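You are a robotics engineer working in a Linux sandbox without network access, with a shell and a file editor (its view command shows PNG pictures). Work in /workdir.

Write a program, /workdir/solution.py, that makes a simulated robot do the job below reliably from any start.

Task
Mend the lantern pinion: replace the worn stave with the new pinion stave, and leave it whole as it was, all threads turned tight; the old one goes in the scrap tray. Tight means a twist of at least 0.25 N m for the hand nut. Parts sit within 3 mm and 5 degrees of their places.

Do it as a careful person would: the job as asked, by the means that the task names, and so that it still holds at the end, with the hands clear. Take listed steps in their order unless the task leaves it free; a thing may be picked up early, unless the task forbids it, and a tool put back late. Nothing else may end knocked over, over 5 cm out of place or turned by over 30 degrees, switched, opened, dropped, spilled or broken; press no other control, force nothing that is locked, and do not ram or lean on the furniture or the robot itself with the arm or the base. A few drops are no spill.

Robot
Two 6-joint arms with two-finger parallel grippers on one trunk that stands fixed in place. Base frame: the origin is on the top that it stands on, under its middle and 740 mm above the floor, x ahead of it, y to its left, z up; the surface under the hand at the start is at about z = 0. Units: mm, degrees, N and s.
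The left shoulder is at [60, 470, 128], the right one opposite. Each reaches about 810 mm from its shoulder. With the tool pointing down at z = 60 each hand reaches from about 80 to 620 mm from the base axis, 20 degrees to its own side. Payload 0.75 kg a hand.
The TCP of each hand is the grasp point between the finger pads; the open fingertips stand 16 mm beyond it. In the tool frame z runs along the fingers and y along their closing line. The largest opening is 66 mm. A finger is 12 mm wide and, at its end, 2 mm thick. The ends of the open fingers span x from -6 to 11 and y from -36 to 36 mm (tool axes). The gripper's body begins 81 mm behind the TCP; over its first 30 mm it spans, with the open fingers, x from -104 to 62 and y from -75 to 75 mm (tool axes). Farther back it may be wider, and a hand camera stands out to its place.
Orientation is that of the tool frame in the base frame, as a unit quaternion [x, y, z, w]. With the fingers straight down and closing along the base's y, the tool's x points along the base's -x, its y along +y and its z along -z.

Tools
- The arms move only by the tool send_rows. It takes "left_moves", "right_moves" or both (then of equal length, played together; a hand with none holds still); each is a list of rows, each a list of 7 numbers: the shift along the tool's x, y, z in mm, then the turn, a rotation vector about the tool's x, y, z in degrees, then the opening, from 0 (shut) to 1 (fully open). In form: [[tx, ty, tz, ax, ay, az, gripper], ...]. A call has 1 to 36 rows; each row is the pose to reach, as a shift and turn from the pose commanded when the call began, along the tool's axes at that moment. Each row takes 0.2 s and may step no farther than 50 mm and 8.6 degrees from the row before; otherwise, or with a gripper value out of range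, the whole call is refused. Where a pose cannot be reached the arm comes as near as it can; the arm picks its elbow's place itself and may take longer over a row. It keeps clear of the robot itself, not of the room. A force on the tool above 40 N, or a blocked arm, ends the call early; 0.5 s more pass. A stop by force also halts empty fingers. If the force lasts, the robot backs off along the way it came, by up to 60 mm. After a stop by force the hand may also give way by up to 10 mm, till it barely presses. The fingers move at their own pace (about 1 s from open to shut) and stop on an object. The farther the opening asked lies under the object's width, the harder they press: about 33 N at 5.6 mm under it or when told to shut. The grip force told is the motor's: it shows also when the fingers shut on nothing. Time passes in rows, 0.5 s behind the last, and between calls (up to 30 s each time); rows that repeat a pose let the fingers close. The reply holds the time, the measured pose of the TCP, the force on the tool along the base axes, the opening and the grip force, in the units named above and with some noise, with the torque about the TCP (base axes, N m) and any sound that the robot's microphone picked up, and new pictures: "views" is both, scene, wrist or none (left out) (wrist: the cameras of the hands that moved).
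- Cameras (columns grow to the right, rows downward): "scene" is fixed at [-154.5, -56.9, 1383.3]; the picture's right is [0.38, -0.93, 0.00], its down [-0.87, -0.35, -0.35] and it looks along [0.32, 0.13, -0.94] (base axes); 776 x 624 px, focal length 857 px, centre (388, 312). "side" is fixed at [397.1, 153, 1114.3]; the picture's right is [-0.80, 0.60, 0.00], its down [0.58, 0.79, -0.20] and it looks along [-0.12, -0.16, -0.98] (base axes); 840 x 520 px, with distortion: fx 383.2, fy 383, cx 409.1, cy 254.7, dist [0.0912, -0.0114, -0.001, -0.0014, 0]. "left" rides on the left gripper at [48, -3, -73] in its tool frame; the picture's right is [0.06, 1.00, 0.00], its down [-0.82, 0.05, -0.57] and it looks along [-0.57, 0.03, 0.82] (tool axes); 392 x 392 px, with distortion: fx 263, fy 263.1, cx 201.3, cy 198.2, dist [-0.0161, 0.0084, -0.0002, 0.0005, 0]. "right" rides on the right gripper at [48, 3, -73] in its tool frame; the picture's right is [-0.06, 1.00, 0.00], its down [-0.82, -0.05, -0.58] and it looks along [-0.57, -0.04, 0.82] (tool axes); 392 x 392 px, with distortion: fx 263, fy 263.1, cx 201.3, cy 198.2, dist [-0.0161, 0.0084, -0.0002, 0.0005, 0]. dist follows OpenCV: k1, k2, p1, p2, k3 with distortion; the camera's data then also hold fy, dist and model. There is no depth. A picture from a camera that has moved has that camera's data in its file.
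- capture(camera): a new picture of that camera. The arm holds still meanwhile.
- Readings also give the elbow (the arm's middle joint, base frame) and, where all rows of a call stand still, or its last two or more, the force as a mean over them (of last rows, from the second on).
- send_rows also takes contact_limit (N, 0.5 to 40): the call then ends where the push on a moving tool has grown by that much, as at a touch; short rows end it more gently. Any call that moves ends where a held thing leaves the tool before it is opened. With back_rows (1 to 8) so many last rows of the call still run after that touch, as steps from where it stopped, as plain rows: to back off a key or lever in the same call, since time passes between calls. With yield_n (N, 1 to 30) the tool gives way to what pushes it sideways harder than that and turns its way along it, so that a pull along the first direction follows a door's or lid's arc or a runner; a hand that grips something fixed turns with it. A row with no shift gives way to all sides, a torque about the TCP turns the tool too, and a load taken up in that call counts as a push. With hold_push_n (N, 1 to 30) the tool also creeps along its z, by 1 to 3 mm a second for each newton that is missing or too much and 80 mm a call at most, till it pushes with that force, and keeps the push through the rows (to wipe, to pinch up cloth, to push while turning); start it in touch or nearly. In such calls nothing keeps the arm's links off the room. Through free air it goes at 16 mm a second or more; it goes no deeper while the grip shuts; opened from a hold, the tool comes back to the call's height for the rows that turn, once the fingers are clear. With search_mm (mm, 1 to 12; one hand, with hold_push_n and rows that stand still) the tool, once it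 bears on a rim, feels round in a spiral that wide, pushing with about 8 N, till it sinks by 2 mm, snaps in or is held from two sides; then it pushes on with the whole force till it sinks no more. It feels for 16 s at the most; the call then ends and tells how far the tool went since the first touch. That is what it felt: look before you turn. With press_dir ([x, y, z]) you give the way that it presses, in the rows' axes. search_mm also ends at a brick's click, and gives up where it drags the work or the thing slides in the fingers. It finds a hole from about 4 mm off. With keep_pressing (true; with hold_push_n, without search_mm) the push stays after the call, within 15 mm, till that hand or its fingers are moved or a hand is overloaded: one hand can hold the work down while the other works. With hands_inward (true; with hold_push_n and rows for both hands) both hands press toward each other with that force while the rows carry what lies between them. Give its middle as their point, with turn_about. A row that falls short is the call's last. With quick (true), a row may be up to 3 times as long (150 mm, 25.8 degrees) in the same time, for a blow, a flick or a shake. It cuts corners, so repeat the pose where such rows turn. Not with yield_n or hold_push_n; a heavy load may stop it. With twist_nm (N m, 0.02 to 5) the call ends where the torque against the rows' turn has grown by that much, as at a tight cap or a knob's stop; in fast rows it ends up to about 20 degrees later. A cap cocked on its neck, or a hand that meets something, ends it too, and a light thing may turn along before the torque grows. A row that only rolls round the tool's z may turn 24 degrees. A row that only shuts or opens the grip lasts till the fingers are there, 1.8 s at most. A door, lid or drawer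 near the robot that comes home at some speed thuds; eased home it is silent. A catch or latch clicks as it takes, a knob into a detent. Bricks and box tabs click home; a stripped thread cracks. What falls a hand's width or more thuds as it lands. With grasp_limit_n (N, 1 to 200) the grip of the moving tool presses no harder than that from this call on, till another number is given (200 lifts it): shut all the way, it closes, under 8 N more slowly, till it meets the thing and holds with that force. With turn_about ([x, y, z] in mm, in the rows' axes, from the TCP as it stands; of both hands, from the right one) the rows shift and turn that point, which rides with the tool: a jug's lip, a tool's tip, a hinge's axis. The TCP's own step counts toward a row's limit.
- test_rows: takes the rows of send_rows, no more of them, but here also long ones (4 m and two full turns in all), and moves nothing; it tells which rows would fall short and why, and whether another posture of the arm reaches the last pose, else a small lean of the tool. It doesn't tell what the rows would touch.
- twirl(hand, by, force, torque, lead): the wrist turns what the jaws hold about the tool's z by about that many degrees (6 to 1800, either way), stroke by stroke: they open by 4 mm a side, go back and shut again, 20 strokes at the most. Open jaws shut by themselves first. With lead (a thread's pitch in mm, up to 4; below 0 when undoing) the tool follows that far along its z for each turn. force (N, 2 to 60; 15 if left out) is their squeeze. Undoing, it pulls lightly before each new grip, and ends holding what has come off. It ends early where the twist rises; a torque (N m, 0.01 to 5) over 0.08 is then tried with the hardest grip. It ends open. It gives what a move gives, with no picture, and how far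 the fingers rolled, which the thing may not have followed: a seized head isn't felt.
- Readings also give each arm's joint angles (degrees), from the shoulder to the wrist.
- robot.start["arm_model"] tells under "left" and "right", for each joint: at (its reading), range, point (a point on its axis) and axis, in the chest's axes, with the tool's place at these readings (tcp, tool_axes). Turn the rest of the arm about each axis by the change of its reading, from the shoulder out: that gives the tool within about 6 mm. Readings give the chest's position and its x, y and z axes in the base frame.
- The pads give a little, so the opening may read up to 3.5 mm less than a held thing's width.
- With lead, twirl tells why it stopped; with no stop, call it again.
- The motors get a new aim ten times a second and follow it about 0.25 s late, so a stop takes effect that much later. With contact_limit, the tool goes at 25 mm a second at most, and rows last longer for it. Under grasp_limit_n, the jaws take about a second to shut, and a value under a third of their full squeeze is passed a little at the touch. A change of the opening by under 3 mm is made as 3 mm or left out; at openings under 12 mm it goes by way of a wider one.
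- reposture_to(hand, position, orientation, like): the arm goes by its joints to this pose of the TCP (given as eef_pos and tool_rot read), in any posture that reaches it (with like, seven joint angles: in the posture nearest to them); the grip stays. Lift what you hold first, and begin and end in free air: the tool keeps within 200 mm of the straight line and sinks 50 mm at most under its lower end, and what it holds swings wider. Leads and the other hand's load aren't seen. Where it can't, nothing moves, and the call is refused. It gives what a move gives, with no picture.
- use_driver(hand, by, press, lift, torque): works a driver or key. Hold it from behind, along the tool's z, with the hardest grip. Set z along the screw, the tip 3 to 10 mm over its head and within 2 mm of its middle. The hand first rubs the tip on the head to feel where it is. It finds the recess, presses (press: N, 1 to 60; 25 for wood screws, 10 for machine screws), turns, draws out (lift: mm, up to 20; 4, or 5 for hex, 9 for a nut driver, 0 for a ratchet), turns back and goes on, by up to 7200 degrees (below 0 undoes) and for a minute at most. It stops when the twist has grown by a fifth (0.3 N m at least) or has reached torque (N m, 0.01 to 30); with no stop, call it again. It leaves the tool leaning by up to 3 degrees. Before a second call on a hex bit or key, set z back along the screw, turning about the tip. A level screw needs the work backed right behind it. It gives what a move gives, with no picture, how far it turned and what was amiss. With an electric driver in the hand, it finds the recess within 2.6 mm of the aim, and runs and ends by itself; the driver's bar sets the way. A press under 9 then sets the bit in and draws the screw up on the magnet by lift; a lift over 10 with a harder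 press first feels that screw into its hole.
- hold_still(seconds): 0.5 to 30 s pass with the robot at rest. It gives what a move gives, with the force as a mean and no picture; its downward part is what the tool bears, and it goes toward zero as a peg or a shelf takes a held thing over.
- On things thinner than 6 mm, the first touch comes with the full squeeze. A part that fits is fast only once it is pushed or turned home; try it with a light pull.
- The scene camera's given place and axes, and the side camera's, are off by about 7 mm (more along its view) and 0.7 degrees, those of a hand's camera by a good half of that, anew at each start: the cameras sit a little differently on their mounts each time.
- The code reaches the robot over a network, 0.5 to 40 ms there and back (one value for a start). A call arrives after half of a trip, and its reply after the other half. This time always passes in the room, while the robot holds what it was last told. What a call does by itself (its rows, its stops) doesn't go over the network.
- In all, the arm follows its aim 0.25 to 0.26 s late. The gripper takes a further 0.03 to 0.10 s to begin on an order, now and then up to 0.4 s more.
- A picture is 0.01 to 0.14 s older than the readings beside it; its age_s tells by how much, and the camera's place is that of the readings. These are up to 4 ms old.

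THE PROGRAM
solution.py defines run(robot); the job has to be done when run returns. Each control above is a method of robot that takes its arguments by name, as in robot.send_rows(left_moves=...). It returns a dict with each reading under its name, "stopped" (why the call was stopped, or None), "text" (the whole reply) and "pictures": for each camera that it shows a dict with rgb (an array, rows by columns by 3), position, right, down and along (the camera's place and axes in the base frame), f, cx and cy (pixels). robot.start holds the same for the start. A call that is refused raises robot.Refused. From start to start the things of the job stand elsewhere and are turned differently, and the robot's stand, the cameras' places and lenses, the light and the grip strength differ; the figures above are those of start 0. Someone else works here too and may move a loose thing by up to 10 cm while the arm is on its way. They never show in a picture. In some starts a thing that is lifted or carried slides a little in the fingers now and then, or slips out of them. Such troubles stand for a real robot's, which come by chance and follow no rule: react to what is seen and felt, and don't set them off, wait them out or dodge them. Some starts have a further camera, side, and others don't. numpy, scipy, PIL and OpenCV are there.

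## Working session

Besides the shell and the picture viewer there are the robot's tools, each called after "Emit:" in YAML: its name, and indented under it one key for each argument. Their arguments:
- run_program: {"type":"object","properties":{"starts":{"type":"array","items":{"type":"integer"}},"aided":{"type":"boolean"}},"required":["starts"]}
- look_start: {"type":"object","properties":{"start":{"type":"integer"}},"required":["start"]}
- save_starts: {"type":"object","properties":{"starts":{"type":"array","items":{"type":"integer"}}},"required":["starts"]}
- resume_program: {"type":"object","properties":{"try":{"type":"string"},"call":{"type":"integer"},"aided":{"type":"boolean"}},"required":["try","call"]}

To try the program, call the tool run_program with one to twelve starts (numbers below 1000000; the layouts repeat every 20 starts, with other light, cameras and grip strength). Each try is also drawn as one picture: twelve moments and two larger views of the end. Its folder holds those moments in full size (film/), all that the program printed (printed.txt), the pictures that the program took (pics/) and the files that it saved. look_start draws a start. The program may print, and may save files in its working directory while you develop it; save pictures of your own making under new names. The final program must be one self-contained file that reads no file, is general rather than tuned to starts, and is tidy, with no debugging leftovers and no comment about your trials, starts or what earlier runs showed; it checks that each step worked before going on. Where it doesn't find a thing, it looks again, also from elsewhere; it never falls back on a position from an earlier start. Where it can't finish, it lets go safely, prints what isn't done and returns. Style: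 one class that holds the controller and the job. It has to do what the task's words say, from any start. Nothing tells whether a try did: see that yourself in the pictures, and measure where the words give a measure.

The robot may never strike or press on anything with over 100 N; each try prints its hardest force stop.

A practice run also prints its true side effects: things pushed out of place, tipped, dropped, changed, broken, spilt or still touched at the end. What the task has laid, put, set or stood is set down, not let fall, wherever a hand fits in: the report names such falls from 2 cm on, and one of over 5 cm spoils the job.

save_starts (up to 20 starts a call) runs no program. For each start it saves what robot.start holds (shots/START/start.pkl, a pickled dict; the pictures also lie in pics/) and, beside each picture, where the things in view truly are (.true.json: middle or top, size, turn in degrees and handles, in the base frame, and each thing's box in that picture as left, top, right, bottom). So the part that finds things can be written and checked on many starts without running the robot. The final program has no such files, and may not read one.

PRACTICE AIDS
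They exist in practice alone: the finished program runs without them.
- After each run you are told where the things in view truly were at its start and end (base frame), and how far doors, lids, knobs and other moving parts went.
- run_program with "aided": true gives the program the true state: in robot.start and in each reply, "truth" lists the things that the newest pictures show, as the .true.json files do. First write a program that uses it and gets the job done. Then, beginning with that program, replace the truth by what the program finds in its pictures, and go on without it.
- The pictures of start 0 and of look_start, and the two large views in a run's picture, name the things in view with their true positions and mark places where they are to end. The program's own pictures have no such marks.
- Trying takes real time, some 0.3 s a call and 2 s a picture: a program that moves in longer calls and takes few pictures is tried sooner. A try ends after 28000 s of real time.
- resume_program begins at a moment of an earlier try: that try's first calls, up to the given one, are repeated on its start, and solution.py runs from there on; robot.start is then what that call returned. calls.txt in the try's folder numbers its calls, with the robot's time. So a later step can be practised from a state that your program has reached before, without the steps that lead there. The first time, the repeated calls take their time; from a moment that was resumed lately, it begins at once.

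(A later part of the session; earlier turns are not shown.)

```bash
cd /workdir; ls; wc -l src/*.py *.py; cat src/a_geo.py src/b_vis.py
```

```text
__pycache__
big.py
bundle.pkl
bundle.py
bundle2.py
calib_model.py
caltest.py
chk.py
dev.py
err.pkl
err1.py
err2.py
exp.py
fing1.py
fing2.py
fing3.py
harness.py
kin.py
lagfit.py
montage.py
old
ov.py
pics
plot.py
probe4.py
runs
shapefit.py
shots
sid.py
sid2.py
sid3.py
sid4.py
sid5.py
solution.py
src
start0
t1.py
t2.py
view
   84 src/a_geo.py
  341 src/b_vis.py
   95 src/c_parts.py
  175 src/d_arm.py
  241 src/e_job.py
   10 big.py
   45 bundle.py
   51 bundle2.py
   39 calib_model.py
   25 caltest.py
   16 chk.py
   23 dev.py
   18 err1.py
   25 err2.py
   20 exp.py
   12 fing1.py
   59 fing2.py
   13 fing3.py
   32 harness.py
   35 kin.py
   18 lagfit.py
   14 montage.py
    7 ov.py
   21 plot.py
   41 probe4.py
   23 shapefit.py
   12 sid.py
    8 sid2.py
    9 sid3.py
    8 sid4.py
   14 sid5.py
   39 solution.py
   11 t1.py
   25 t2.py
 1609 total
from types import SimpleNamespace as Record

import cv2
import numpy as np
from scipy.spatial.transform import Rotation

cv2.setNumThreads(1)

UP = np.array([0.0, 0.0, 1.0])
NONE = np.zeros(3)
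Trouble = RuntimeError


# ---------------------------------------------------------------- poses (4 x 4, mm)

def unit(v):
    v = np.asarray(v, float)
    return v / (np.linalg.norm(v, axis=-1, keepdims=True) + 1e-12)


def skew(v):
    return np.array([[0, -v[2], v[1]], [v[2], 0, -v[0]], [-v[1], v[0], 0.0]])


def turn(rotvec):
    return cv2.Rodrigues(np.asarray(rotvec, float))[0]


def rotvec(R):
    return Rotation.from_matrix(R).as_rotvec()


def pose(p=NONE, R=None):
    T = np.eye(4)
    T[:3, 3] = p
    if R is not None:
        T[:3, :3] = R
    return T


def upright(x, y, z, yaw=0.0):
    return pose([x, y, z], turn(UP * yaw))


def inv(T):
    return pose(-T[:3, :3].T @ T[:3, 3], T[:3, :3].T)


def apply(T, points):
    return np.asarray(points, float) @ T[:3, :3].T + T[:3, 3]


def step(d):
    """The pose for a shift and a rotation vector."""
    return pose(d[:3], turn(d[3:]))


def gap(A, B):
    """Shift and rotation vector that lead from A to B, in A's axes."""
    D = inv(A) @ B
    return np.r_[D[:3, 3], rotvec(D[:3, :3])]


def adjoint(T):
    R = T[:3, :3]
    return np.block([[R, skew(T[:3, 3]) @ R], [np.zeros((3, 3)), R]])


def yaw_of(T):
    return np.arctan2(T[1, 0], T[0, 0])


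def tilt_of(T):
    """Degrees between a pose's z and the vertical."""
    return np.degrees(np.arccos(min(1.0, abs(T[2, 2]))))


def wrap(angle, period=2 * np.pi):
    return (angle + period / 2) % period - period / 2


def spread(mm, degrees):
    """Standard deviations of a pose as a 6 x 6 factor; each argument is one number or three."""
    return np.diag(np.r_[np.ones(3) * mm, np.radians(np.ones(3) * degrees)])
# ---------------------------------------------------------------- shapes

# How the colour changes across an edge, from outside to inside.
DARK = np.array([-0.6, -0.4, 0.0])
LIGHT = -DARK
WARM = np.array([1.0, -0.6, -0.4])
RED = np.array([1.0, -1.0, 0.0])
ANY = NONE


def edge(points, tangents, key, radius=0.0, front=NONE, back=NONE, tag=0):
    """Rows of edge points: place, tangent (the inside lies to its left), radius of rounding, colour
    key, a face that must be turned to the camera, one that must be turned away, and a tag."""
    rows = np.zeros((len(points), 17))
    rows[:, 0:3], rows[:, 3:6], rows[:, 6] = points, unit(tangents), radius
    rows[:, 7:10], rows[:, 10:13], rows[:, 13:16], rows[:, 16] = key, front, back, tag
    return rows


def line(a, b, n, key, **more):
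    a, b = np.asarray(a, float), np.asarray(b, float)
    return edge(a + np.outer((np.arange(n) + 0.5) / n, b - a), b - a, key, **more)


def spokes(n, start=0.5):
    a = (np.arange(n) + start) * 2 * np.pi / n
    return np.c_[np.cos(a), np.sin(a), np.zeros(n)]


def ring(centre, r, n, key, side=0, face=UP, **more):
    """A level circle; side 1 keeps the half whose wall is seen and -1 the other half."""
    out = spokes(n)
    return edge(np.asarray(centre) + r * out, np.cross(face, out), key, front=face, back=-side * out, **more)


def foot(centre, r, n, key, face=UP, **more):
    """The far end of a round wall, where the wall is seen."""
    out = spokes(n)
    return edge(np.asarray(centre) + r * out, np.cross(face, out), key, front=out, back=-face, **more)


def sides(z0, z1, r, n, key, **more):
    """The outline of an upright cylinder."""
    return np.vstack([line(UP * z0, UP * z1, n, key, radius=r, **more), line(UP * z1, UP * z0, n, key, radius=r, **more)])


def block(x, y, hx, hy, z0, z1, pitch, key, radius=0.0, crease=None, feet=True, tag=0):
    """The outline of a box with rounded edges, and the creases of its top."""
    corners = np.array([[1, -1], [1, 1], [-1, 1], [-1, -1], [1, -1]]) * [hx - radius, hy - radius] + [x, y]
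    top, low, rows = UP * (z1 - radius), UP * (z0 + radius), []
    for a, b in zip(corners, corners[1:]):
        along = unit(np.r_[b - a, 0])
        out = np.cross(along, UP)
        a, b = np.r_[a, 0] + 2 * along, np.r_[b, 0] - 2 * along
        n = max(2, round(np.linalg.norm(b - a) / pitch))
        rows.append(line(a + top, b + top, n, key, radius=radius, front=UP, back=out, tag=tag))
        if feet:
            rows.append(line(a + low, b + low, n, key, radius=radius, front=out, tag=tag + 1))
        if crease is not None:
            rows.append(line(a + top, b + top, n, crease, front=UP, back=-out, tag=tag + 2))
    return np.vstack(rows)


def cylinder(z0, z1, r):
    return np.eye(4), z0, z1, r, None


def box(x, y, z0, z1, hx, hy):
    return pose([x, y, 0]), z0, z1, hx, hy


def shape(edges=(), solids=()):
    return Record(edges=np.vstack([np.zeros((0, 17)), *edges]), solids=list(solids))


def placed(thing, T, edges=True):
    """The shape as it stands at T; without its edges it only hides other things."""
    rows = thing.edges.copy() if edges else thing.edges[:0].copy()
    rows[:, 0:3] = apply(T, rows[:, 0:3])
    for k in (3, 10, 13):
        rows[:, k:k + 3] = rows[:, k:k + 3] @ T[:3, :3].T
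    return shape([rows], [(T @ solid[0], *solid[1:]) for solid in thing.solids])


def joined(things):
    return shape([thing.edges for thing in things], [solid for thing in things for solid in thing.solids])


def outline(thing, eye):
    """The edge points as they lie for a camera at eye, and which of them face it."""
    e = thing.edges
    d = e[:, 0:3] - eye
    across = d - np.sum(d * e[:, 3:6], 1, keepdims=True) * e[:, 3:6]
    s = np.minimum(e[:, 6:7] / np.linalg.norm(across, axis=1, keepdims=True), 1)
    points = e[:, 0:3] + e[:, 6:7] * (unit(np.cross(d, e[:, 3:6])) * np.sqrt(1 - s * s) - s * unit(across))
    return points, (np.sum(d * e[:, 10:13], 1) <= 0) & (np.sum(d * e[:, 13:16], 1) >= 0)


def hidden(solids, eye, points, grow):
    """Which points lie behind the solids, grown by so much, for a camera at eye."""
    behind = np.zeros(len(points), bool)
    for T, z0, z1, a, b in solids:
        o, d = (eye - T[:3, 3]) @ T[:3, :3], (points - eye) @ T[:3, :3]
        d = np.where(np.abs(d) < 1e-9, 1e-9, d)
        ends = (np.array([z0 - grow, z1 + grow]) - o[2]) / d[:, 2:3]
        first, last = np.maximum(ends.min(1), 0), np.minimum(ends.max(1), 1)
        if b is None:
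            A, B = np.sum(d[:, :2] ** 2, 1), d[:, :2] @ o[:2]
            root = np.sqrt(np.maximum(B * B - A * (o[:2] @ o[:2] - (a + grow) ** 2), 0))
            first, last = np.maximum(first, (-B - root) / A), np.minimum(last, (-B + root) / A)
        else:
            for k, half in enumerate((a + grow, b + grow)):
                ends = (np.array([-half, half]) - o[k]) / d[:, k:k + 1]
                first, last = np.maximum(first, ends.min(1)), np.minimum(last, ends.max(1))
        behind |= first < last
    return behind


def clearance(solids, points):
    """The least distance of the points from the solids; below 0 if one lies inside."""
    least = np.inf
    for T, z0, z1, a, b in solids:
        p = (points - T[:3, 3]) @ T[:3, :3]
        level = np.hypot(p[:, :1], p[:, 1:2]) - a if b is None else np.abs(p[:, :2]) - [a, b]
        d = np.c_[level, np.maximum(z0 - p[:, 2], p[:, 2] - z1)]
        least = min(least, np.min(np.linalg.norm(np.maximum(d, 0), axis=1) + np.minimum(d.max(1), 0)))
    return least


# ---------------------------------------------------------------- pictures

def picture(data):
    rgb = np.asarray(data["rgb"])
    axes = np.array([data["right"], data["down"], data["along"]], float).T
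    return Record(rgb=rgb, image=cv2.GaussianBlur(rgb.astype(np.float32), (0, 0), 0.7),
                  size=np.array(rgb.shape[1::-1]), f=np.array([data["f"], data.get("fy", data["f"])], float),
                  centre=np.array([data["cx"], data["cy"]], float) - 0.5,
                  dist=np.array(data.get("dist", np.zeros(5)), float),
                  eye=pose(data["position"], Rotation.from_matrix(axes).as_matrix()),
                  blind=np.zeros(rgb.shape[:2], np.uint8), slopes={})


def project(pic, points):
    """Pixels of points that are given in the camera's frame."""
    xy = points[..., :2] / np.maximum(points[..., 2:], 1.0)
    k1, k2, p1, p2, k3 = pic.dist
    x, y = xy[..., 0], xy[..., 1]
    r2 = np.minimum(x * x + y * y, 3.0)
    g = 1 + r2 * (k1 + r2 * (k2 + r2 * k3))
    bent = np.stack([x * g + 2 * p1 * x * y + p2 * (r2 + 2 * x * x),
                     y * g + p1 * (r2 + 2 * y * y) + 2 * p2 * x * y], -1)
    return bent * pic.f + pic.centre


def spot(pic, pixels, z):
    """Where the rays through these pixels come down to the height z."""
    K = np.array([[pic.f[0], 0, pic.centre[0]], [0, pic.f[1], pic.centre[1]], [0, 0, 1]])
    xy = cv2.undistortPoints(np.asarray(pixels, float).reshape(-1, 1, 2), K, pic.dist).reshape(-1, 2)
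    rays = np.c_[xy, np.ones(len(xy))] @ pic.eye[:3, :3].T
    return pic.eye[:3, 3] + rays * (z - pic.eye[2, 3]) / np.minimum(rays[:, 2:], -1e-3)


def shows(pic, pixels, margin=3):
    at = np.round(pixels).astype(int)
    inside = ((at >= margin) & (at < pic.size - margin)).all(-1)
    at = np.clip(at, 0, pic.size - 1)
    return inside & (pic.blind[at[..., 1], at[..., 0]] == 0)


def sample(pic, pixels):
    pixels = np.asarray(pixels, np.float32)
    out = cv2.remap(pic.image, pixels.reshape(len(pixels), -1, 2), None, cv2.INTER_LINEAR,
                    borderMode=cv2.BORDER_REPLICATE)
    return out.reshape(pixels.shape[:-1] + (3,))


def lay(pic, thing, T, others=(), clip=True):
    """The edge points in sight of a shape at T: their numbers, places in the shape, pixels and outward
    normals. others are solids, in the same frame as T, that may stand in the way."""
    view = inv(pic.eye) @ T
    eye = inv(view)[:3, 3]
    points, ok = outline(thing, eye)
    ahead = apply(view, points)
    pixels = project(pic, ahead)
    ok &= ahead[:, 2] > 15
    if clip:
        ok &= shows(pic, pixels)
    index = np.flatnonzero(ok)
    index = index[~hidden(thing.solids, eye, points[index], -0.8)]
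    index = index[~hidden(others, pic.eye[:3, 3], apply(T, points[index]), -0.4)]
    along = unit(project(pic, ahead[index] + 0.1 * thing.edges[index, 3:6] @ view[:3, :3].T) - pixels[index])
    return index, points[index], pixels[index], np.c_[-along[:, 1], along[:, 0]]


def crossings(pic, pixels, normals, keys, reach):
    """Up to three edges along each normal: how far out they lie and how strong they are."""
    offsets = np.arange(-reach - 1.5, reach + 1.51, 0.5)
    along = np.c_[normals[:, 1], -normals[:, 0]]
    grid = pixels[:, None] + offsets[None, :, None] * normals[:, None]
    colour = sum(sample(pic, grid + s * along[:, None]) for s in (-1, 0, 1)) / 3
    change = (colour[:, :-4] - colour[:, 4:]) / 2
    keyed = np.einsum("nkc,nc->nk", change, keys)
    slope = np.where(keys.any(1)[:, None], keyed, np.linalg.norm(change, axis=2) / 1.7)
    left, mid, right = slope[:, :-2], slope[:, 1:-1], slope[:, 2:]
    level = 0.03 * colour[:, 3:-3].max(2) + 1.0
    strength = np.where((mid > left) & (mid >= right), mid / level, 0)
    place = offsets[3:-3] + 0.25 * (left - right) / np.minimum(left - 2 * mid + right, -1e-6)
    best = np.argsort(-strength, 1)[:, :3]
    return np.take_along_axis(place, best, 1), np.take_along_axis(strength, best, 1)


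def fit(pic, thing, T, doubt, others=(), reaches=(5, 3, 2), start=None):
    """Moves a shape from T (or from start, near it) onto the picture's edges, within the doubt, a 6 x k
    factor in its own axes. Tells its pose, what the edges say of that pose, and how many agree."""
    moved = np.zeros(doubt.shape[1]) if start is None else start
    here, back = T @ step(doubt @ moved), inv(pic.eye)
    for reach in reaches:
        index, points, pixels, normals = lay(pic, thing, here, others)
        if len(index) < 6:
            return Record(T=T, info=np.zeros((6, 6)), pull=np.zeros(6), seen=len(index), good=0, share=0.0, moved=0 * moved)
        places, strengths = crossings(pic, pixels, normals, thing.edges[index, 7:10], reach)
        trust = np.where(strengths > 0.6, strengths / (strengths + 1.5), 0)
        for width in (0.8 * reach, 0.5 * reach, 0.4 * reach):
            view = back @ here
            ahead = apply(view, points)
            miss = places - np.sum((project(pic, ahead) - pixels) * normals, 1)[:, None]
            weight = trust / (1 + (miss / width) ** 2) ** 2
            pick = weight.argmax(1)[:, None]
            miss, weight = np.take_along_axis(miss, pick, 1)[:, 0], np.take_along_axis(weight, pick, 1)[:, 0]
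            n = normals * pic.f / ahead[:, 2:]
            push = np.c_[n, -np.sum(n * ahead[:, :2], 1) / ahead[:, 2]] @ view[:3, :3]
            J = np.c_[push, np.cross(points, push)]
            weight = weight / (0.35 * reach) ** 2
            info, pull = J.T @ (J * weight[:, None]), J.T @ (miss * weight)
            change = np.linalg.solve(doubt.T @ info @ doubt + np.eye(len(moved)), doubt.T @ pull - moved)
            moved = moved + change
            here = T @ step(doubt @ moved)
            pull = pull - info @ doubt @ change
    good = (np.abs(miss) < 1.0) & (weight > 0)
    pic.last = (index, points, pixels, normals, np.take_along_axis(places, pick, 1)[:, 0], weight, miss)  # DEV
    return Record(T=here, info=info, pull=pull, seen=len(index), good=int(good.sum()), share=good.mean(), moved=moved)


def agreement(pic, pixels, normals, keys, blur):
    """For edge points (one row for each trial), how well each lies on an edge of its kind: 0 to 1."""
    if blur not in pic.slopes:
        soft = cv2.GaussianBlur(pic.image, (0, 0), blur)
        level = (0.03 * soft.max(2, keepdims=True) + 1.0) / (0.6 + 0.5 * blur)
        pic.slopes[blur] = np.concatenate([cv2.Sobel(soft, -1, 1, 0, ksize=1) / 2 / level,
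                                           cv2.Sobel(soft, -1, 0, 1, ksize=1) / 2 / level], 2)
    at = np.clip(np.round(pixels).astype(int), 0, pic.size - 1)
    g = pic.slopes[blur][at[..., 1], at[..., 0]]
    nx, ny = normals[..., 0:1].astype(np.float32), normals[..., 1:2].astype(np.float32)
    across, along = -(g[..., :3] * nx + g[..., 3:] * ny), g[..., :3] * ny - g[..., 3:] * nx
    keyed, keys = keys.any(1), keys.astype(np.float32)
    a = np.where(keyed, np.sum(across * keys, -1), np.linalg.norm(across, axis=-1) / 1.7)
    b = np.where(keyed, np.abs(np.sum(along * keys, -1)), np.linalg.norm(along, axis=-1) / 1.7)
    a = np.maximum(a - b, 0)
    return a / (a + 1.5) * shows(pic, pixels)


def settle(pic, points, pixels, T, doubt):
    """How far along the doubt a shape has to go from T to bring these points to these pixels."""
    view, moved = inv(pic.eye) @ T, np.zeros(doubt.shape[1])
    for _ in range(3):
        here = project(pic, apply(view @ step(doubt @ moved), points))
        J = np.stack([(project(pic, apply(view @ step(doubt @ (moved + 0.01 * e)), points)) - here).ravel() * 100
                      for e in np.eye(len(moved))], 1)
        weight = 2.0 / len(points)
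        moved += np.linalg.solve(weight * J.T @ J + np.eye(len(moved)), weight * J.T @ (pixels - here).ravel() - moved)
    return moved


def search(pic, thing, T, doubt, reach, others=(), keep=4, rolls=(0,), scales=(1,)):
    """Like fit, but first tries the shape up to reach pixels away from where T puts it."""
    index, points, pixels, normals = lay(pic, thing, T, others, clip=False)
    near = (np.abs(pixels - pic.centre) < pic.centre + reach).all(1)
    chosen = np.flatnonzero(near)[::max(1, int(near.sum()) // 160)]
    if len(chosen) < 6:
        return fit(pic, thing, T, doubt, others)
    points, pixels, normals = points[chosen], pixels[chosen], normals[chosen]
    keys, middle = thing.edges[index[chosen], 7:10], pixels.mean(0)
    span = np.arange(-reach, reach + 1, 3.0)
    shifts = np.stack(np.meshgrid(span, span), -1).reshape(-1, 1, 2)
    trials = []
    for roll in rolls:
        R = turn(UP * np.radians(roll))[:2, :2]
        for scale in scales:
            moved = (pixels - middle) @ R.T * scale + middle + shifts
            score = agreement(pic, moved, normals @ R.T, keys, 1.8).sum(1)
            grid = score.reshape(len(span), -1).astype(np.float32)
            peaks = np.flatnonzero(grid >= cv2.dilate(grid, np.ones((3, 3))))
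            trials += [(score[k], moved[k]) for k in peaks[np.argsort(-score[peaks])[:keep]]]
    trials.sort(key=lambda trial: -trial[0])
    fits = [fit(pic, thing, T, doubt, others, start=settle(pic, points, goal, T, doubt)) for _, goal in trials[:keep]]
    return max(fits + [fit(pic, thing, T, doubt, others)], key=lambda found: found.good)


def scores(pic, thing, poses, blur=1.8, most=90):
    """How well the picture's edges bear out a shape at each of many poses."""
    e = thing.edges[::max(1, len(thing.edges) // most)]
    total = []
    for views in np.array_split(inv(pic.eye) @ poses, 1 + len(poses) // 1500):
        R = views[:, :3, :3].transpose(0, 2, 1).astype(np.float32)
        d, along, front, back = (e[:, k:k + 3].astype(np.float32) @ R for k in (0, 3, 10, 13))
        d += views[:, None, :3, 3]
        facing = (np.sum(d * front, 2) <= 0) & (np.sum(d * back, 2) >= 0) & (d[..., 2] > 15)
        if e[:, 6].any():
            d += e[:, 6:7] * unit(np.cross(d, along))
        pixels = project(pic, d)
        ahead = unit(project(pic, d + 0.1 * along) - pixels)
        agree = agreement(pic, pixels, ahead[..., ::-1] * [-1, 1], e[:, 7:10], blur)
        total.append(np.sum((agree - 0.12 * shows(pic, pixels)) * facing, 1))
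    return np.concatenate(total)


def hunt(pic, thing, poses, doubt, others=(), keep=5, apart=2.0):
    """Fits a shape from the most promising of many poses; tells the best fit."""
    score, fits = scores(pic, thing, poses), []
    marks = poses[:, :3, 3:] + poses[:, :3, :3] @ (np.eye(3) * 25)
    for _ in range(keep):
        best = score.argmax()
        if np.isfinite(score[best]):
            fits.append(fit(pic, thing, poses[best], doubt, others))
        score[np.abs(marks - marks[best]).max((1, 2)) < apart] = -np.inf
    return max(fits, key=lambda found: found.good)


def poses_of(shifts, rotvecs):
    poses = np.tile(np.eye(4), (len(shifts), 1, 1))
    poses[:, :3, 3], poses[:, :3, :3] = shifts, Rotation.from_rotvec(rotvecs).as_matrix()
    return poses


def lattice(*spans):
    """All combinations of the values in the spans, one in each row."""
    return np.stack(np.meshgrid(*[np.atleast_1d(np.asarray(span, float)) for span in spans]), -1).reshape(-1, len(spans))


def around(reach, pitch):
    return np.arange(-(reach // pitch), reach // pitch + 1) * pitch
```

```bash
cd /workdir; cat src/c_parts.py src/d_arm.py
```

```text
# ---------------------------------------------------------------- the things (each about its own foot)

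BOARD_TOP = 12.0
SHAFT_TOP = 206.0
SOCKETS = 41.0 * spokes(6) + UP * 61.0
HOLDER_HOLES = np.array([[10.0, -205.1, BOARD_TOP], [10.0, -255.1, BOARD_TOP]]
                        + [[100.0, -280.4 + 50.1 * k, BOARD_TOP] for k in range(-2, 3)])


def lobes(z, face, key, side=0, wall=False, tag=0):
    """The hand nut's six lobes at one height: like ring, or with wall like foot."""
    out = spokes(72)
    wave = np.cos(6 * np.arctan2(out[:, 1], out[:, 0]))
    points = out * (17.9 + 1.7 * wave + 0.3 * wave ** 2)[:, None]
    along = unit(np.roll(points, -1, 0) - np.roll(points, 1, 0))
    normal = np.cross(along, UP)
    front, back = (normal, -face) if wall else (face, -side * normal)
    return edge(points + UP * z, along * face[2], key, front=front, back=back, tag=tag)


STAND = shape(
    [block(0, 0, 75, 85, BOARD_TOP, 47.9, 6, WARM, radius=4.3, tag=1),
     *[ring([58.05 * a, 68.05 * b, 49.1], 5.6, 12, DARK, tag=4) for a in (-1, 1) for b in (-1, 1)],
     ring(UP * 72.5, 57.6, 64, LIGHT, side=1, tag=5), foot(UP * 61, 57.8, 64, DARK, tag=7),
     *[ring([x, y, 74], 6.15, 14, DARK, tag=6) for x, y, _ in SOCKETS],
     sides(80, 160, 8, 10, ANY, tag=51), sides(170, 203, 5.7, 8, ANY, tag=52)],
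    [box(0, 0, BOARD_TOP, 47, 74.5, 84.5), cylinder(46, 60, 48), cylinder(60, 74, 57.5), cylinder(74, 165, 8),
     cylinder(165, SHAFT_TOP, 6)])
BOARD = shape(
    [block(10, -230.1, 16.9, 42.1, BOARD_TOP, 23.7, 8, WARM, crease=LIGHT, feet=False, tag=20),
     block(100, -280.4, 17.1, 117.2, BOARD_TOP, 23.7, 10, WARM, crease=LIGHT, feet=False, tag=24),
     *[ring([x, y, 23.7], 6.2, 10, DARK, tag=27) for x, y, _ in HOLDER_HOLES],
     block(54.3, 0, 174, 468, 0, BOARD_TOP, 20, -WARM, feet=False, tag=28)],
    [box(10, -230.1, BOARD_TOP, 23.7, 16.9, 42.1), box(100, -280.4, BOARD_TOP, 23.7, 17.1, 117.2)])
DISC = shape(
    [ring(UP * 15.3, 57.8, 80, LIGHT, side=1, tag=8), ring(UP * 16, 57.9, 80, WARM, side=-1, tag=9),
     foot(UP * 1.2, 57.8, 48, DARK, tag=10), foot(UP * 14.6, 57.8, 48, DARK, face=-UP, tag=19),
     ring(UP * 1.2, 57.8, 48, LIGHT, side=1, face=-UP, tag=53),
     *[ring([x, y, 16], 6.15, 14, DARK, tag=11) for x, y, _ in SOCKETS],
     *[ring([x, y, 0], 6.15, 10, DARK, face=-UP, tag=42) for x, y, _ in SOCKETS],
     foot(UP * 16.1, 18.85, 32, DARK, tag=12), sides(18, 32, 18.85, 4, DARK, tag=13),
     ring(UP * 33.9, 18.85, 32, ANY, tag=17), ring(UP * 33.9, 8.4, 20, DARK, tag=18)],
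    [cylinder(0, 16, 58), cylinder(16, 34, 19)])
WASHER = shape(
    [ring(UP * 8, 22, 48, ANY, tag=30), foot(NONE, 22, 40, ANY, tag=31), ring(UP * 8, 6.5, 16, ANY, tag=32),
     ring(NONE, 22, 48, ANY, face=-UP, tag=33), foot(UP * 8, 22, 40, ANY, face=-UP, tag=34), sides(1, 7, 22, 3, ANY, tag=35)],
    [cylinder(0, 8, 22)])
NUT = shape(
    [lobes(17.7, UP, ANY, side=-1, tag=36), lobes(17, UP, ANY, side=1, tag=37), lobes(4, UP, ANY, wall=True, tag=38),
     ring(UP * 17.6, 6.3, 16, ANY, tag=39), lobes(17.6, -UP, ANY, wall=True, tag=43), lobes(4, -UP, ANY, side=-1, tag=44)],
    [cylinder(0, 4, 12), cylinder(4, 18, 16.5)])
CAP = shape(
    [sides(1, 14, 11, 6, RED, tag=14), ring(UP * 15.5, 11, 24, RED, side=-1, tag=15), foot(NONE, 11, 24, RED, tag=16)],
    [cylinder(0, 20, 11)])
STAVE = shape(
    [sides(15, 71, 8.45, 12, ANY, tag=40), sides(3, 12, 6, 3, ANY, tag=41), sides(74, 83, 6, 3, ANY, tag=41),
     foot(UP * 13, 8.45, 14, ANY, tag=46), ring(UP * 73, 8.45, 14, ANY, tag=47), ring(UP * 86, 4, 10, ANY, side=-1, tag=48),
     foot(UP * 86, 4, 10, ANY, face=-UP, tag=49), foot(NONE, 4, 10, ANY, tag=50)],
    [cylinder(2, 84, 6), cylinder(13, 73, 8.5)])
TRAY = shape([], [box(0, 0, 0, 32, 55, 75)])


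def fingers(width):
    """The fingers' edges as the hand's camera sees them, in the tool's frame."""
    rows = []
    for side in (1, -1):
        for a, b, n in (([-1.4, 0, 16], [7.4, 0, 16], 6), ([-18.4, 4.6, -30], [-2.3, 0.1, 14.6], 24),
                        ([8.3, 2.5, 14.6], [15.4, 17.6, -20], 20)):
            a, b = (np.array([a, b]) + [0, width / 2, 0]) * [1, side, 1]
            rows.append(line(b, a, n, DARK) if side > 0 else line(a, b, n, DARK))
    return shape(rows)


def hand_points(width):
    """Points all over the gripper at this opening, in the tool's frame."""
    points = []
    for back in (0, 4, 8, 13, 18, 24, 30, 38, 46, 54, 62, 70, 78, 86):
        xs = np.linspace(-2 - 0.37 * back, 8 + 0.24 * back, 3 + back // 12)
        ys = width / 2 + np.linspace(0.05 * back, 2.5 + 0.44 * back, 2 + back // 20)
        points += [[x, side * y, 16 - back] for x in xs for y in ys for side in (1, -1)]
    for low, high in (([-104, -75, -111], [62, 75, -81]), ([36, -24, -110], [84, 24, -62]), ([-45, -45, -230], [45, 45, -111])):
        grid = np.stack(np.meshgrid(*[np.linspace(a, b, 2 + (b - a) // 14) for a, b in zip(low, high)]), -1).reshape(-1, 3)
        points += list(grid[((grid == low) | (grid == high)).any(1)])
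    return np.array(points, float)


# For each kind of part: its shape, the height of its foot in the pinion, the height over its foot at
# which it is gripped, its width in the fingers, and how wide they open for it.
KINDS = {
    "cap": Record(shape=CAP, seat=196.0, grip=9.0, width=20.5, opening=44.0),
    "nut": Record(shape=NUT, seat=176.0, grip=10.0, width=34.0, opening=56.0),
    "washer": Record(shape=WASHER, seat=168.0, grip=9.0, width=40.0, opening=64.0),
    "disc": Record(shape=DISC, seat=134.0, grip=26.0, width=34.6, opening=58.0),
    "stave": Record(shape=STAVE, seat=61.0, grip=68.0, width=16.0, opening=32.0),
}
# ---------------------------------------------------------------- an arm's geometry

JOINTS = [0, 1, 3, 4, 5, 6]
PAD = np.array([3.0, 0.0, 10.0])
# What is unknown of an arm: joint offsets, joint sag, place of its foot, seat of its camera.
ARM_DOUBT = np.r_[np.radians([2, 1.2, 1.2, 3.5, 3.5, 3.5] + [0.5] * 6), 15, 15, 3, [4.5] * 3, np.radians([0.4] * 3)]
ARM_REST = np.r_[0.4, 0.4, 0.5, np.radians([0.1] * 3)]
SIGHT_FLOOR = np.r_[0.15, 0.15, 0.2, np.radians([0.08] * 3)]


def reading(reply, hand):
    return pose(reply[hand + "_eef_pos"], Rotation.from_quat(reply[hand + "_tool_rot"]).as_matrix())


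def new_arm(start, hand):
    told = start["arm_model"][hand]
    chest = pose(start["chest position"], Rotation.from_matrix(np.array(start["chest axes"]).T).as_matrix())
    mount = inv(reading(start, hand)) @ picture(start["pictures"][hand]).eye
    return Record(hand=hand, at=np.radians(told["at"])[JOINTS], range=np.radians(told["range"])[JOINTS],
                  points=apply(chest, np.array(told["point"])[JOINTS]),
                  axes=unit(np.array(told["axis"])[JOINTS]) @ chest[:3, :3].T,
                  tool=chest @ pose(told["tcp"], Rotation.from_matrix(np.array(told["tool_axes"]).T).as_matrix()),
                  mount=mount, errors=np.zeros(len(ARM_DOUBT)), errors_cov=np.diag(ARM_DOUBT ** 2),
                  sights=[], finger_sights=[], weights=np.zeros((0, 6)), held=None)


def chain(arm, q):
    """The tool's pose at joint angles q, and the joints' points and axes."""
    T, points, axes = np.eye(4), np.zeros((6, 3)), np.zeros((6, 3))
    for j in range(6):
        points[j], axes[j] = apply(T, arm.points[j]), T[:3, :3] @ arm.axes[j]
        R = turn(arm.axes[j] * (q[j] - arm.at[j]))
        T = T @ pose(arm.points[j] - R @ arm.points[j], R)
    return T @ arm.tool, points, axes


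def jacobian(T, points, axes):
    """Shift and turn of the tool, in its own axes, for a turn of each joint."""
    return np.vstack([(np.cross(axes, T[:3, 3] - points) @ T[:3, :3]).T, (axes @ T[:3, :3]).T])


def model(arm, q):
    """The tool's pose at the read angles q with the errors known so far, and how it changes with them."""
    T, points, axes = chain(arm, q)
    ends = np.vstack([points, T[:3, 3]])
    weight = np.array([axes[j] @ np.cross(UP, ends[j + 1:].mean(0) - points[j]) for j in range(6)]) / 300
    T, points, axes = chain(arm, q + arm.errors[:6] + arm.errors[6:12] * weight)
    J = jacobian(T, points, axes)
    T[:3, 3] += arm.errors[12:15]
    return T, np.c_[J, J * weight, np.vstack([T[:3, :3].T, np.zeros((3, 3))]), np.zeros((6, 6))]


def camera_seat(arm):
    return arm.mount @ step(arm.errors[15:])


def likeness(arm, q):
    """How near the posture q is to that of each sight: 0 to 1."""
    apart = (np.array([sight.q for sight in arm.sights]).reshape(-1, 6) - q) / np.radians([20, 20, 35, 25, 35, 70])
    d = np.sqrt(3) * np.linalg.norm(apart, axis=1)
    return (1 + d) * np.exp(-d)


def true_pose(arm, q):
    return model(arm, q)[0] @ step(likeness(arm, q) @ arm.weights)


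def camera_doubt(arm, q):
    """A 6 x 6 factor of what is unknown of the camera's pose at q, in the tool's axes."""
    J = model(arm, q)[1]
    J[:, 15:] = adjoint(camera_seat(arm))
    return np.linalg.cholesky(J @ arm.errors_cov @ J.T + np.diag((1.5 * ARM_REST) ** 2))


def calibrate(arm):
    """Finds the arm's errors from all sights; what is left over is kept for postures near each sight."""
    n = len(arm.sights)
    near = np.array([likeness(arm, sight.q) for sight in arm.sights]).reshape(n, n)
    for _ in range(3 if n < 4 else 1):
        seat = camera_seat(arm)
        across = adjoint(seat)
        info, pull = np.diag(ARM_DOUBT ** -2.0), -arm.errors / ARM_DOUBT ** 2
        for sight in arm.finger_sights:
            sure = np.linalg.inv(sight.cov)
            info[15:, 15:] += across.T @ sure @ across
            pull[15:] += across.T @ sure @ gap(np.eye(4), sight.eye @ inv(seat))
        J, miss = np.zeros((6 * n, len(ARM_DOUBT))), np.zeros(6 * n)
        noise = np.kron(near, np.diag(ARM_REST ** 2))
        for k, sight in enumerate(arm.sights):
            rows = slice(6 * k, 6 * k + 6)
            T, J[rows] = model(arm, sight.q)
            J[rows, 15:], miss[rows] = across, gap(T, sight.eye @ inv(seat))
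            noise[rows, rows] += sight.cov
        solved = np.linalg.solve(noise, np.c_[J, miss]) if n else np.zeros((0, len(ARM_DOUBT) + 1))
        arm.errors_cov = np.linalg.inv(info + J.T @ solved[:, :-1])
        change = arm.errors_cov @ (pull + J.T @ solved[:, -1])
        arm.errors = arm.errors + change
        arm.weights = (solved[:, -1] - solved[:, :-1] @ change).reshape(n, 6) * ARM_REST ** 2


def sight_of(found, T, tool, eye, q):
    """What a fit of a shape that truly stands at T tells of the camera's pose; tool and eye are as they
    were taken to be."""
    into = adjoint(inv(found.T) @ tool)
    loose = np.diag(np.r_[[20.0] * 3, np.radians([8.0] * 3)] ** -2)
    cov = np.linalg.inv(into.T @ found.info @ into + loose)
    rest = tool @ step(-cov @ into.T @ found.pull) @ inv(tool)
    return Record(q=q, eye=T @ inv(found.T) @ rest @ eye, cov=2 * cov + np.diag(SIGHT_FLOOR ** 2))


def angles_for(arm, goal, q, truly=True):
    """Joint angles near q that bring the tool to goal (truly, or as read), or None if there are none."""
    q = np.array(q)
    weigh = np.r_[1, 1, 1, 200, 200, 200]
    for _ in range(40):
        if truly:
            T, J = model(arm, q)
            T, J = T @ step(likeness(arm, q) @ arm.weights), J[:, :6]
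        else:
            T, points, axes = chain(arm, q)
            J = jacobian(T, points, axes)
        miss, J = gap(T, goal) * weigh, J * weigh[:, None]
        if np.abs(miss).max() < 0.02:
            return q
        change = np.linalg.solve(J.T @ J + 25 * np.eye(6), J.T @ miss)
        q = np.clip(q + change * min(1, 0.5 / np.abs(change).max()), *arm.range.T)
    return None


def read_angles(arm, reply):
    """The joint angles of a reply, sharpened by its pose of the tool."""
    q = np.radians(reply[arm.hand + "_joint angles"])[JOINTS]
    T, points, axes = chain(arm, q)
    weigh = np.r_[[1 / 0.1] * 3, [1 / 0.001] * 3]
    J = jacobian(T, points, axes) * weigh[:, None]
    return q + np.linalg.solve(J.T @ J + np.eye(6) / np.radians(0.06) ** 2, J.T @ (gap(T, reading(reply, arm.hand)) * weigh))


def blind_fingers(pic, tool, width):
    """Marks what the fingers hide of a hand's picture."""
    view = inv(pic.eye) @ tool
    finger = [[-2.4, -0.6, 16.8], [8.8, -0.6, 16.8], [8.8, 2.6, 16.8], [21, 29, -43], [21, 5, -43], [-31, 7, -62], [-31, 40, -62]]
    slide = [[20, 14, -27], [20, 70, -27], [26, 70, -40], [26, 14, -40], [-31, 70, -62], [-31, 14, -62]]
    for side in (1, -1):
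        for corners in (finger, slide):
            pixels = project(pic, apply(view, (np.array(corners) + [0, width / 2, 0]) * [1, side, 1]))
            cv2.fillConvexPoly(pic.blind, cv2.convexHull(np.round(pixels).astype(np.int32)), 1)


def tool_at(point, yaw, lean=0.0):
    """The tool with the middle of its pads at a point, its camera looking toward yaw, its tip leaning that way."""
    return pose(point, turn(UP * yaw) @ turn([0, np.pi - lean, 0])) @ pose(-PAD)


def heading(arm, point):
    return np.arctan2(point[1] - arm.points[0, 1], point[0] - arm.points[0, 0])


def raised(T, by):
    return pose(UP * by) @ T


def posture(arm, goal):
    """The plain posture, elbow up, for a true pose of the tool, or None if it is out of reach."""
    facing = heading(arm, apply(goal, UP * -200))
    roll = wrap(facing - np.arctan2(-goal[0, 1], goal[1, 1]))
    return angles_for(arm, goal, np.r_[facing, np.radians([20, 70, 0, 80]), np.clip(roll, -2.8, 2.8)])


def ease(arm, goal):
    """How many degrees the joints keep from their limits at a pose, the elbow from being straight."""
    q = posture(arm, goal)
    if q is None:
        return -1.0
    return np.degrees(min((q - arm.range[:, 0]).min(), (arm.range[:, 1] - q).min(), q[2] - np.radians(14), q[4] - np.radians(15)))
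```

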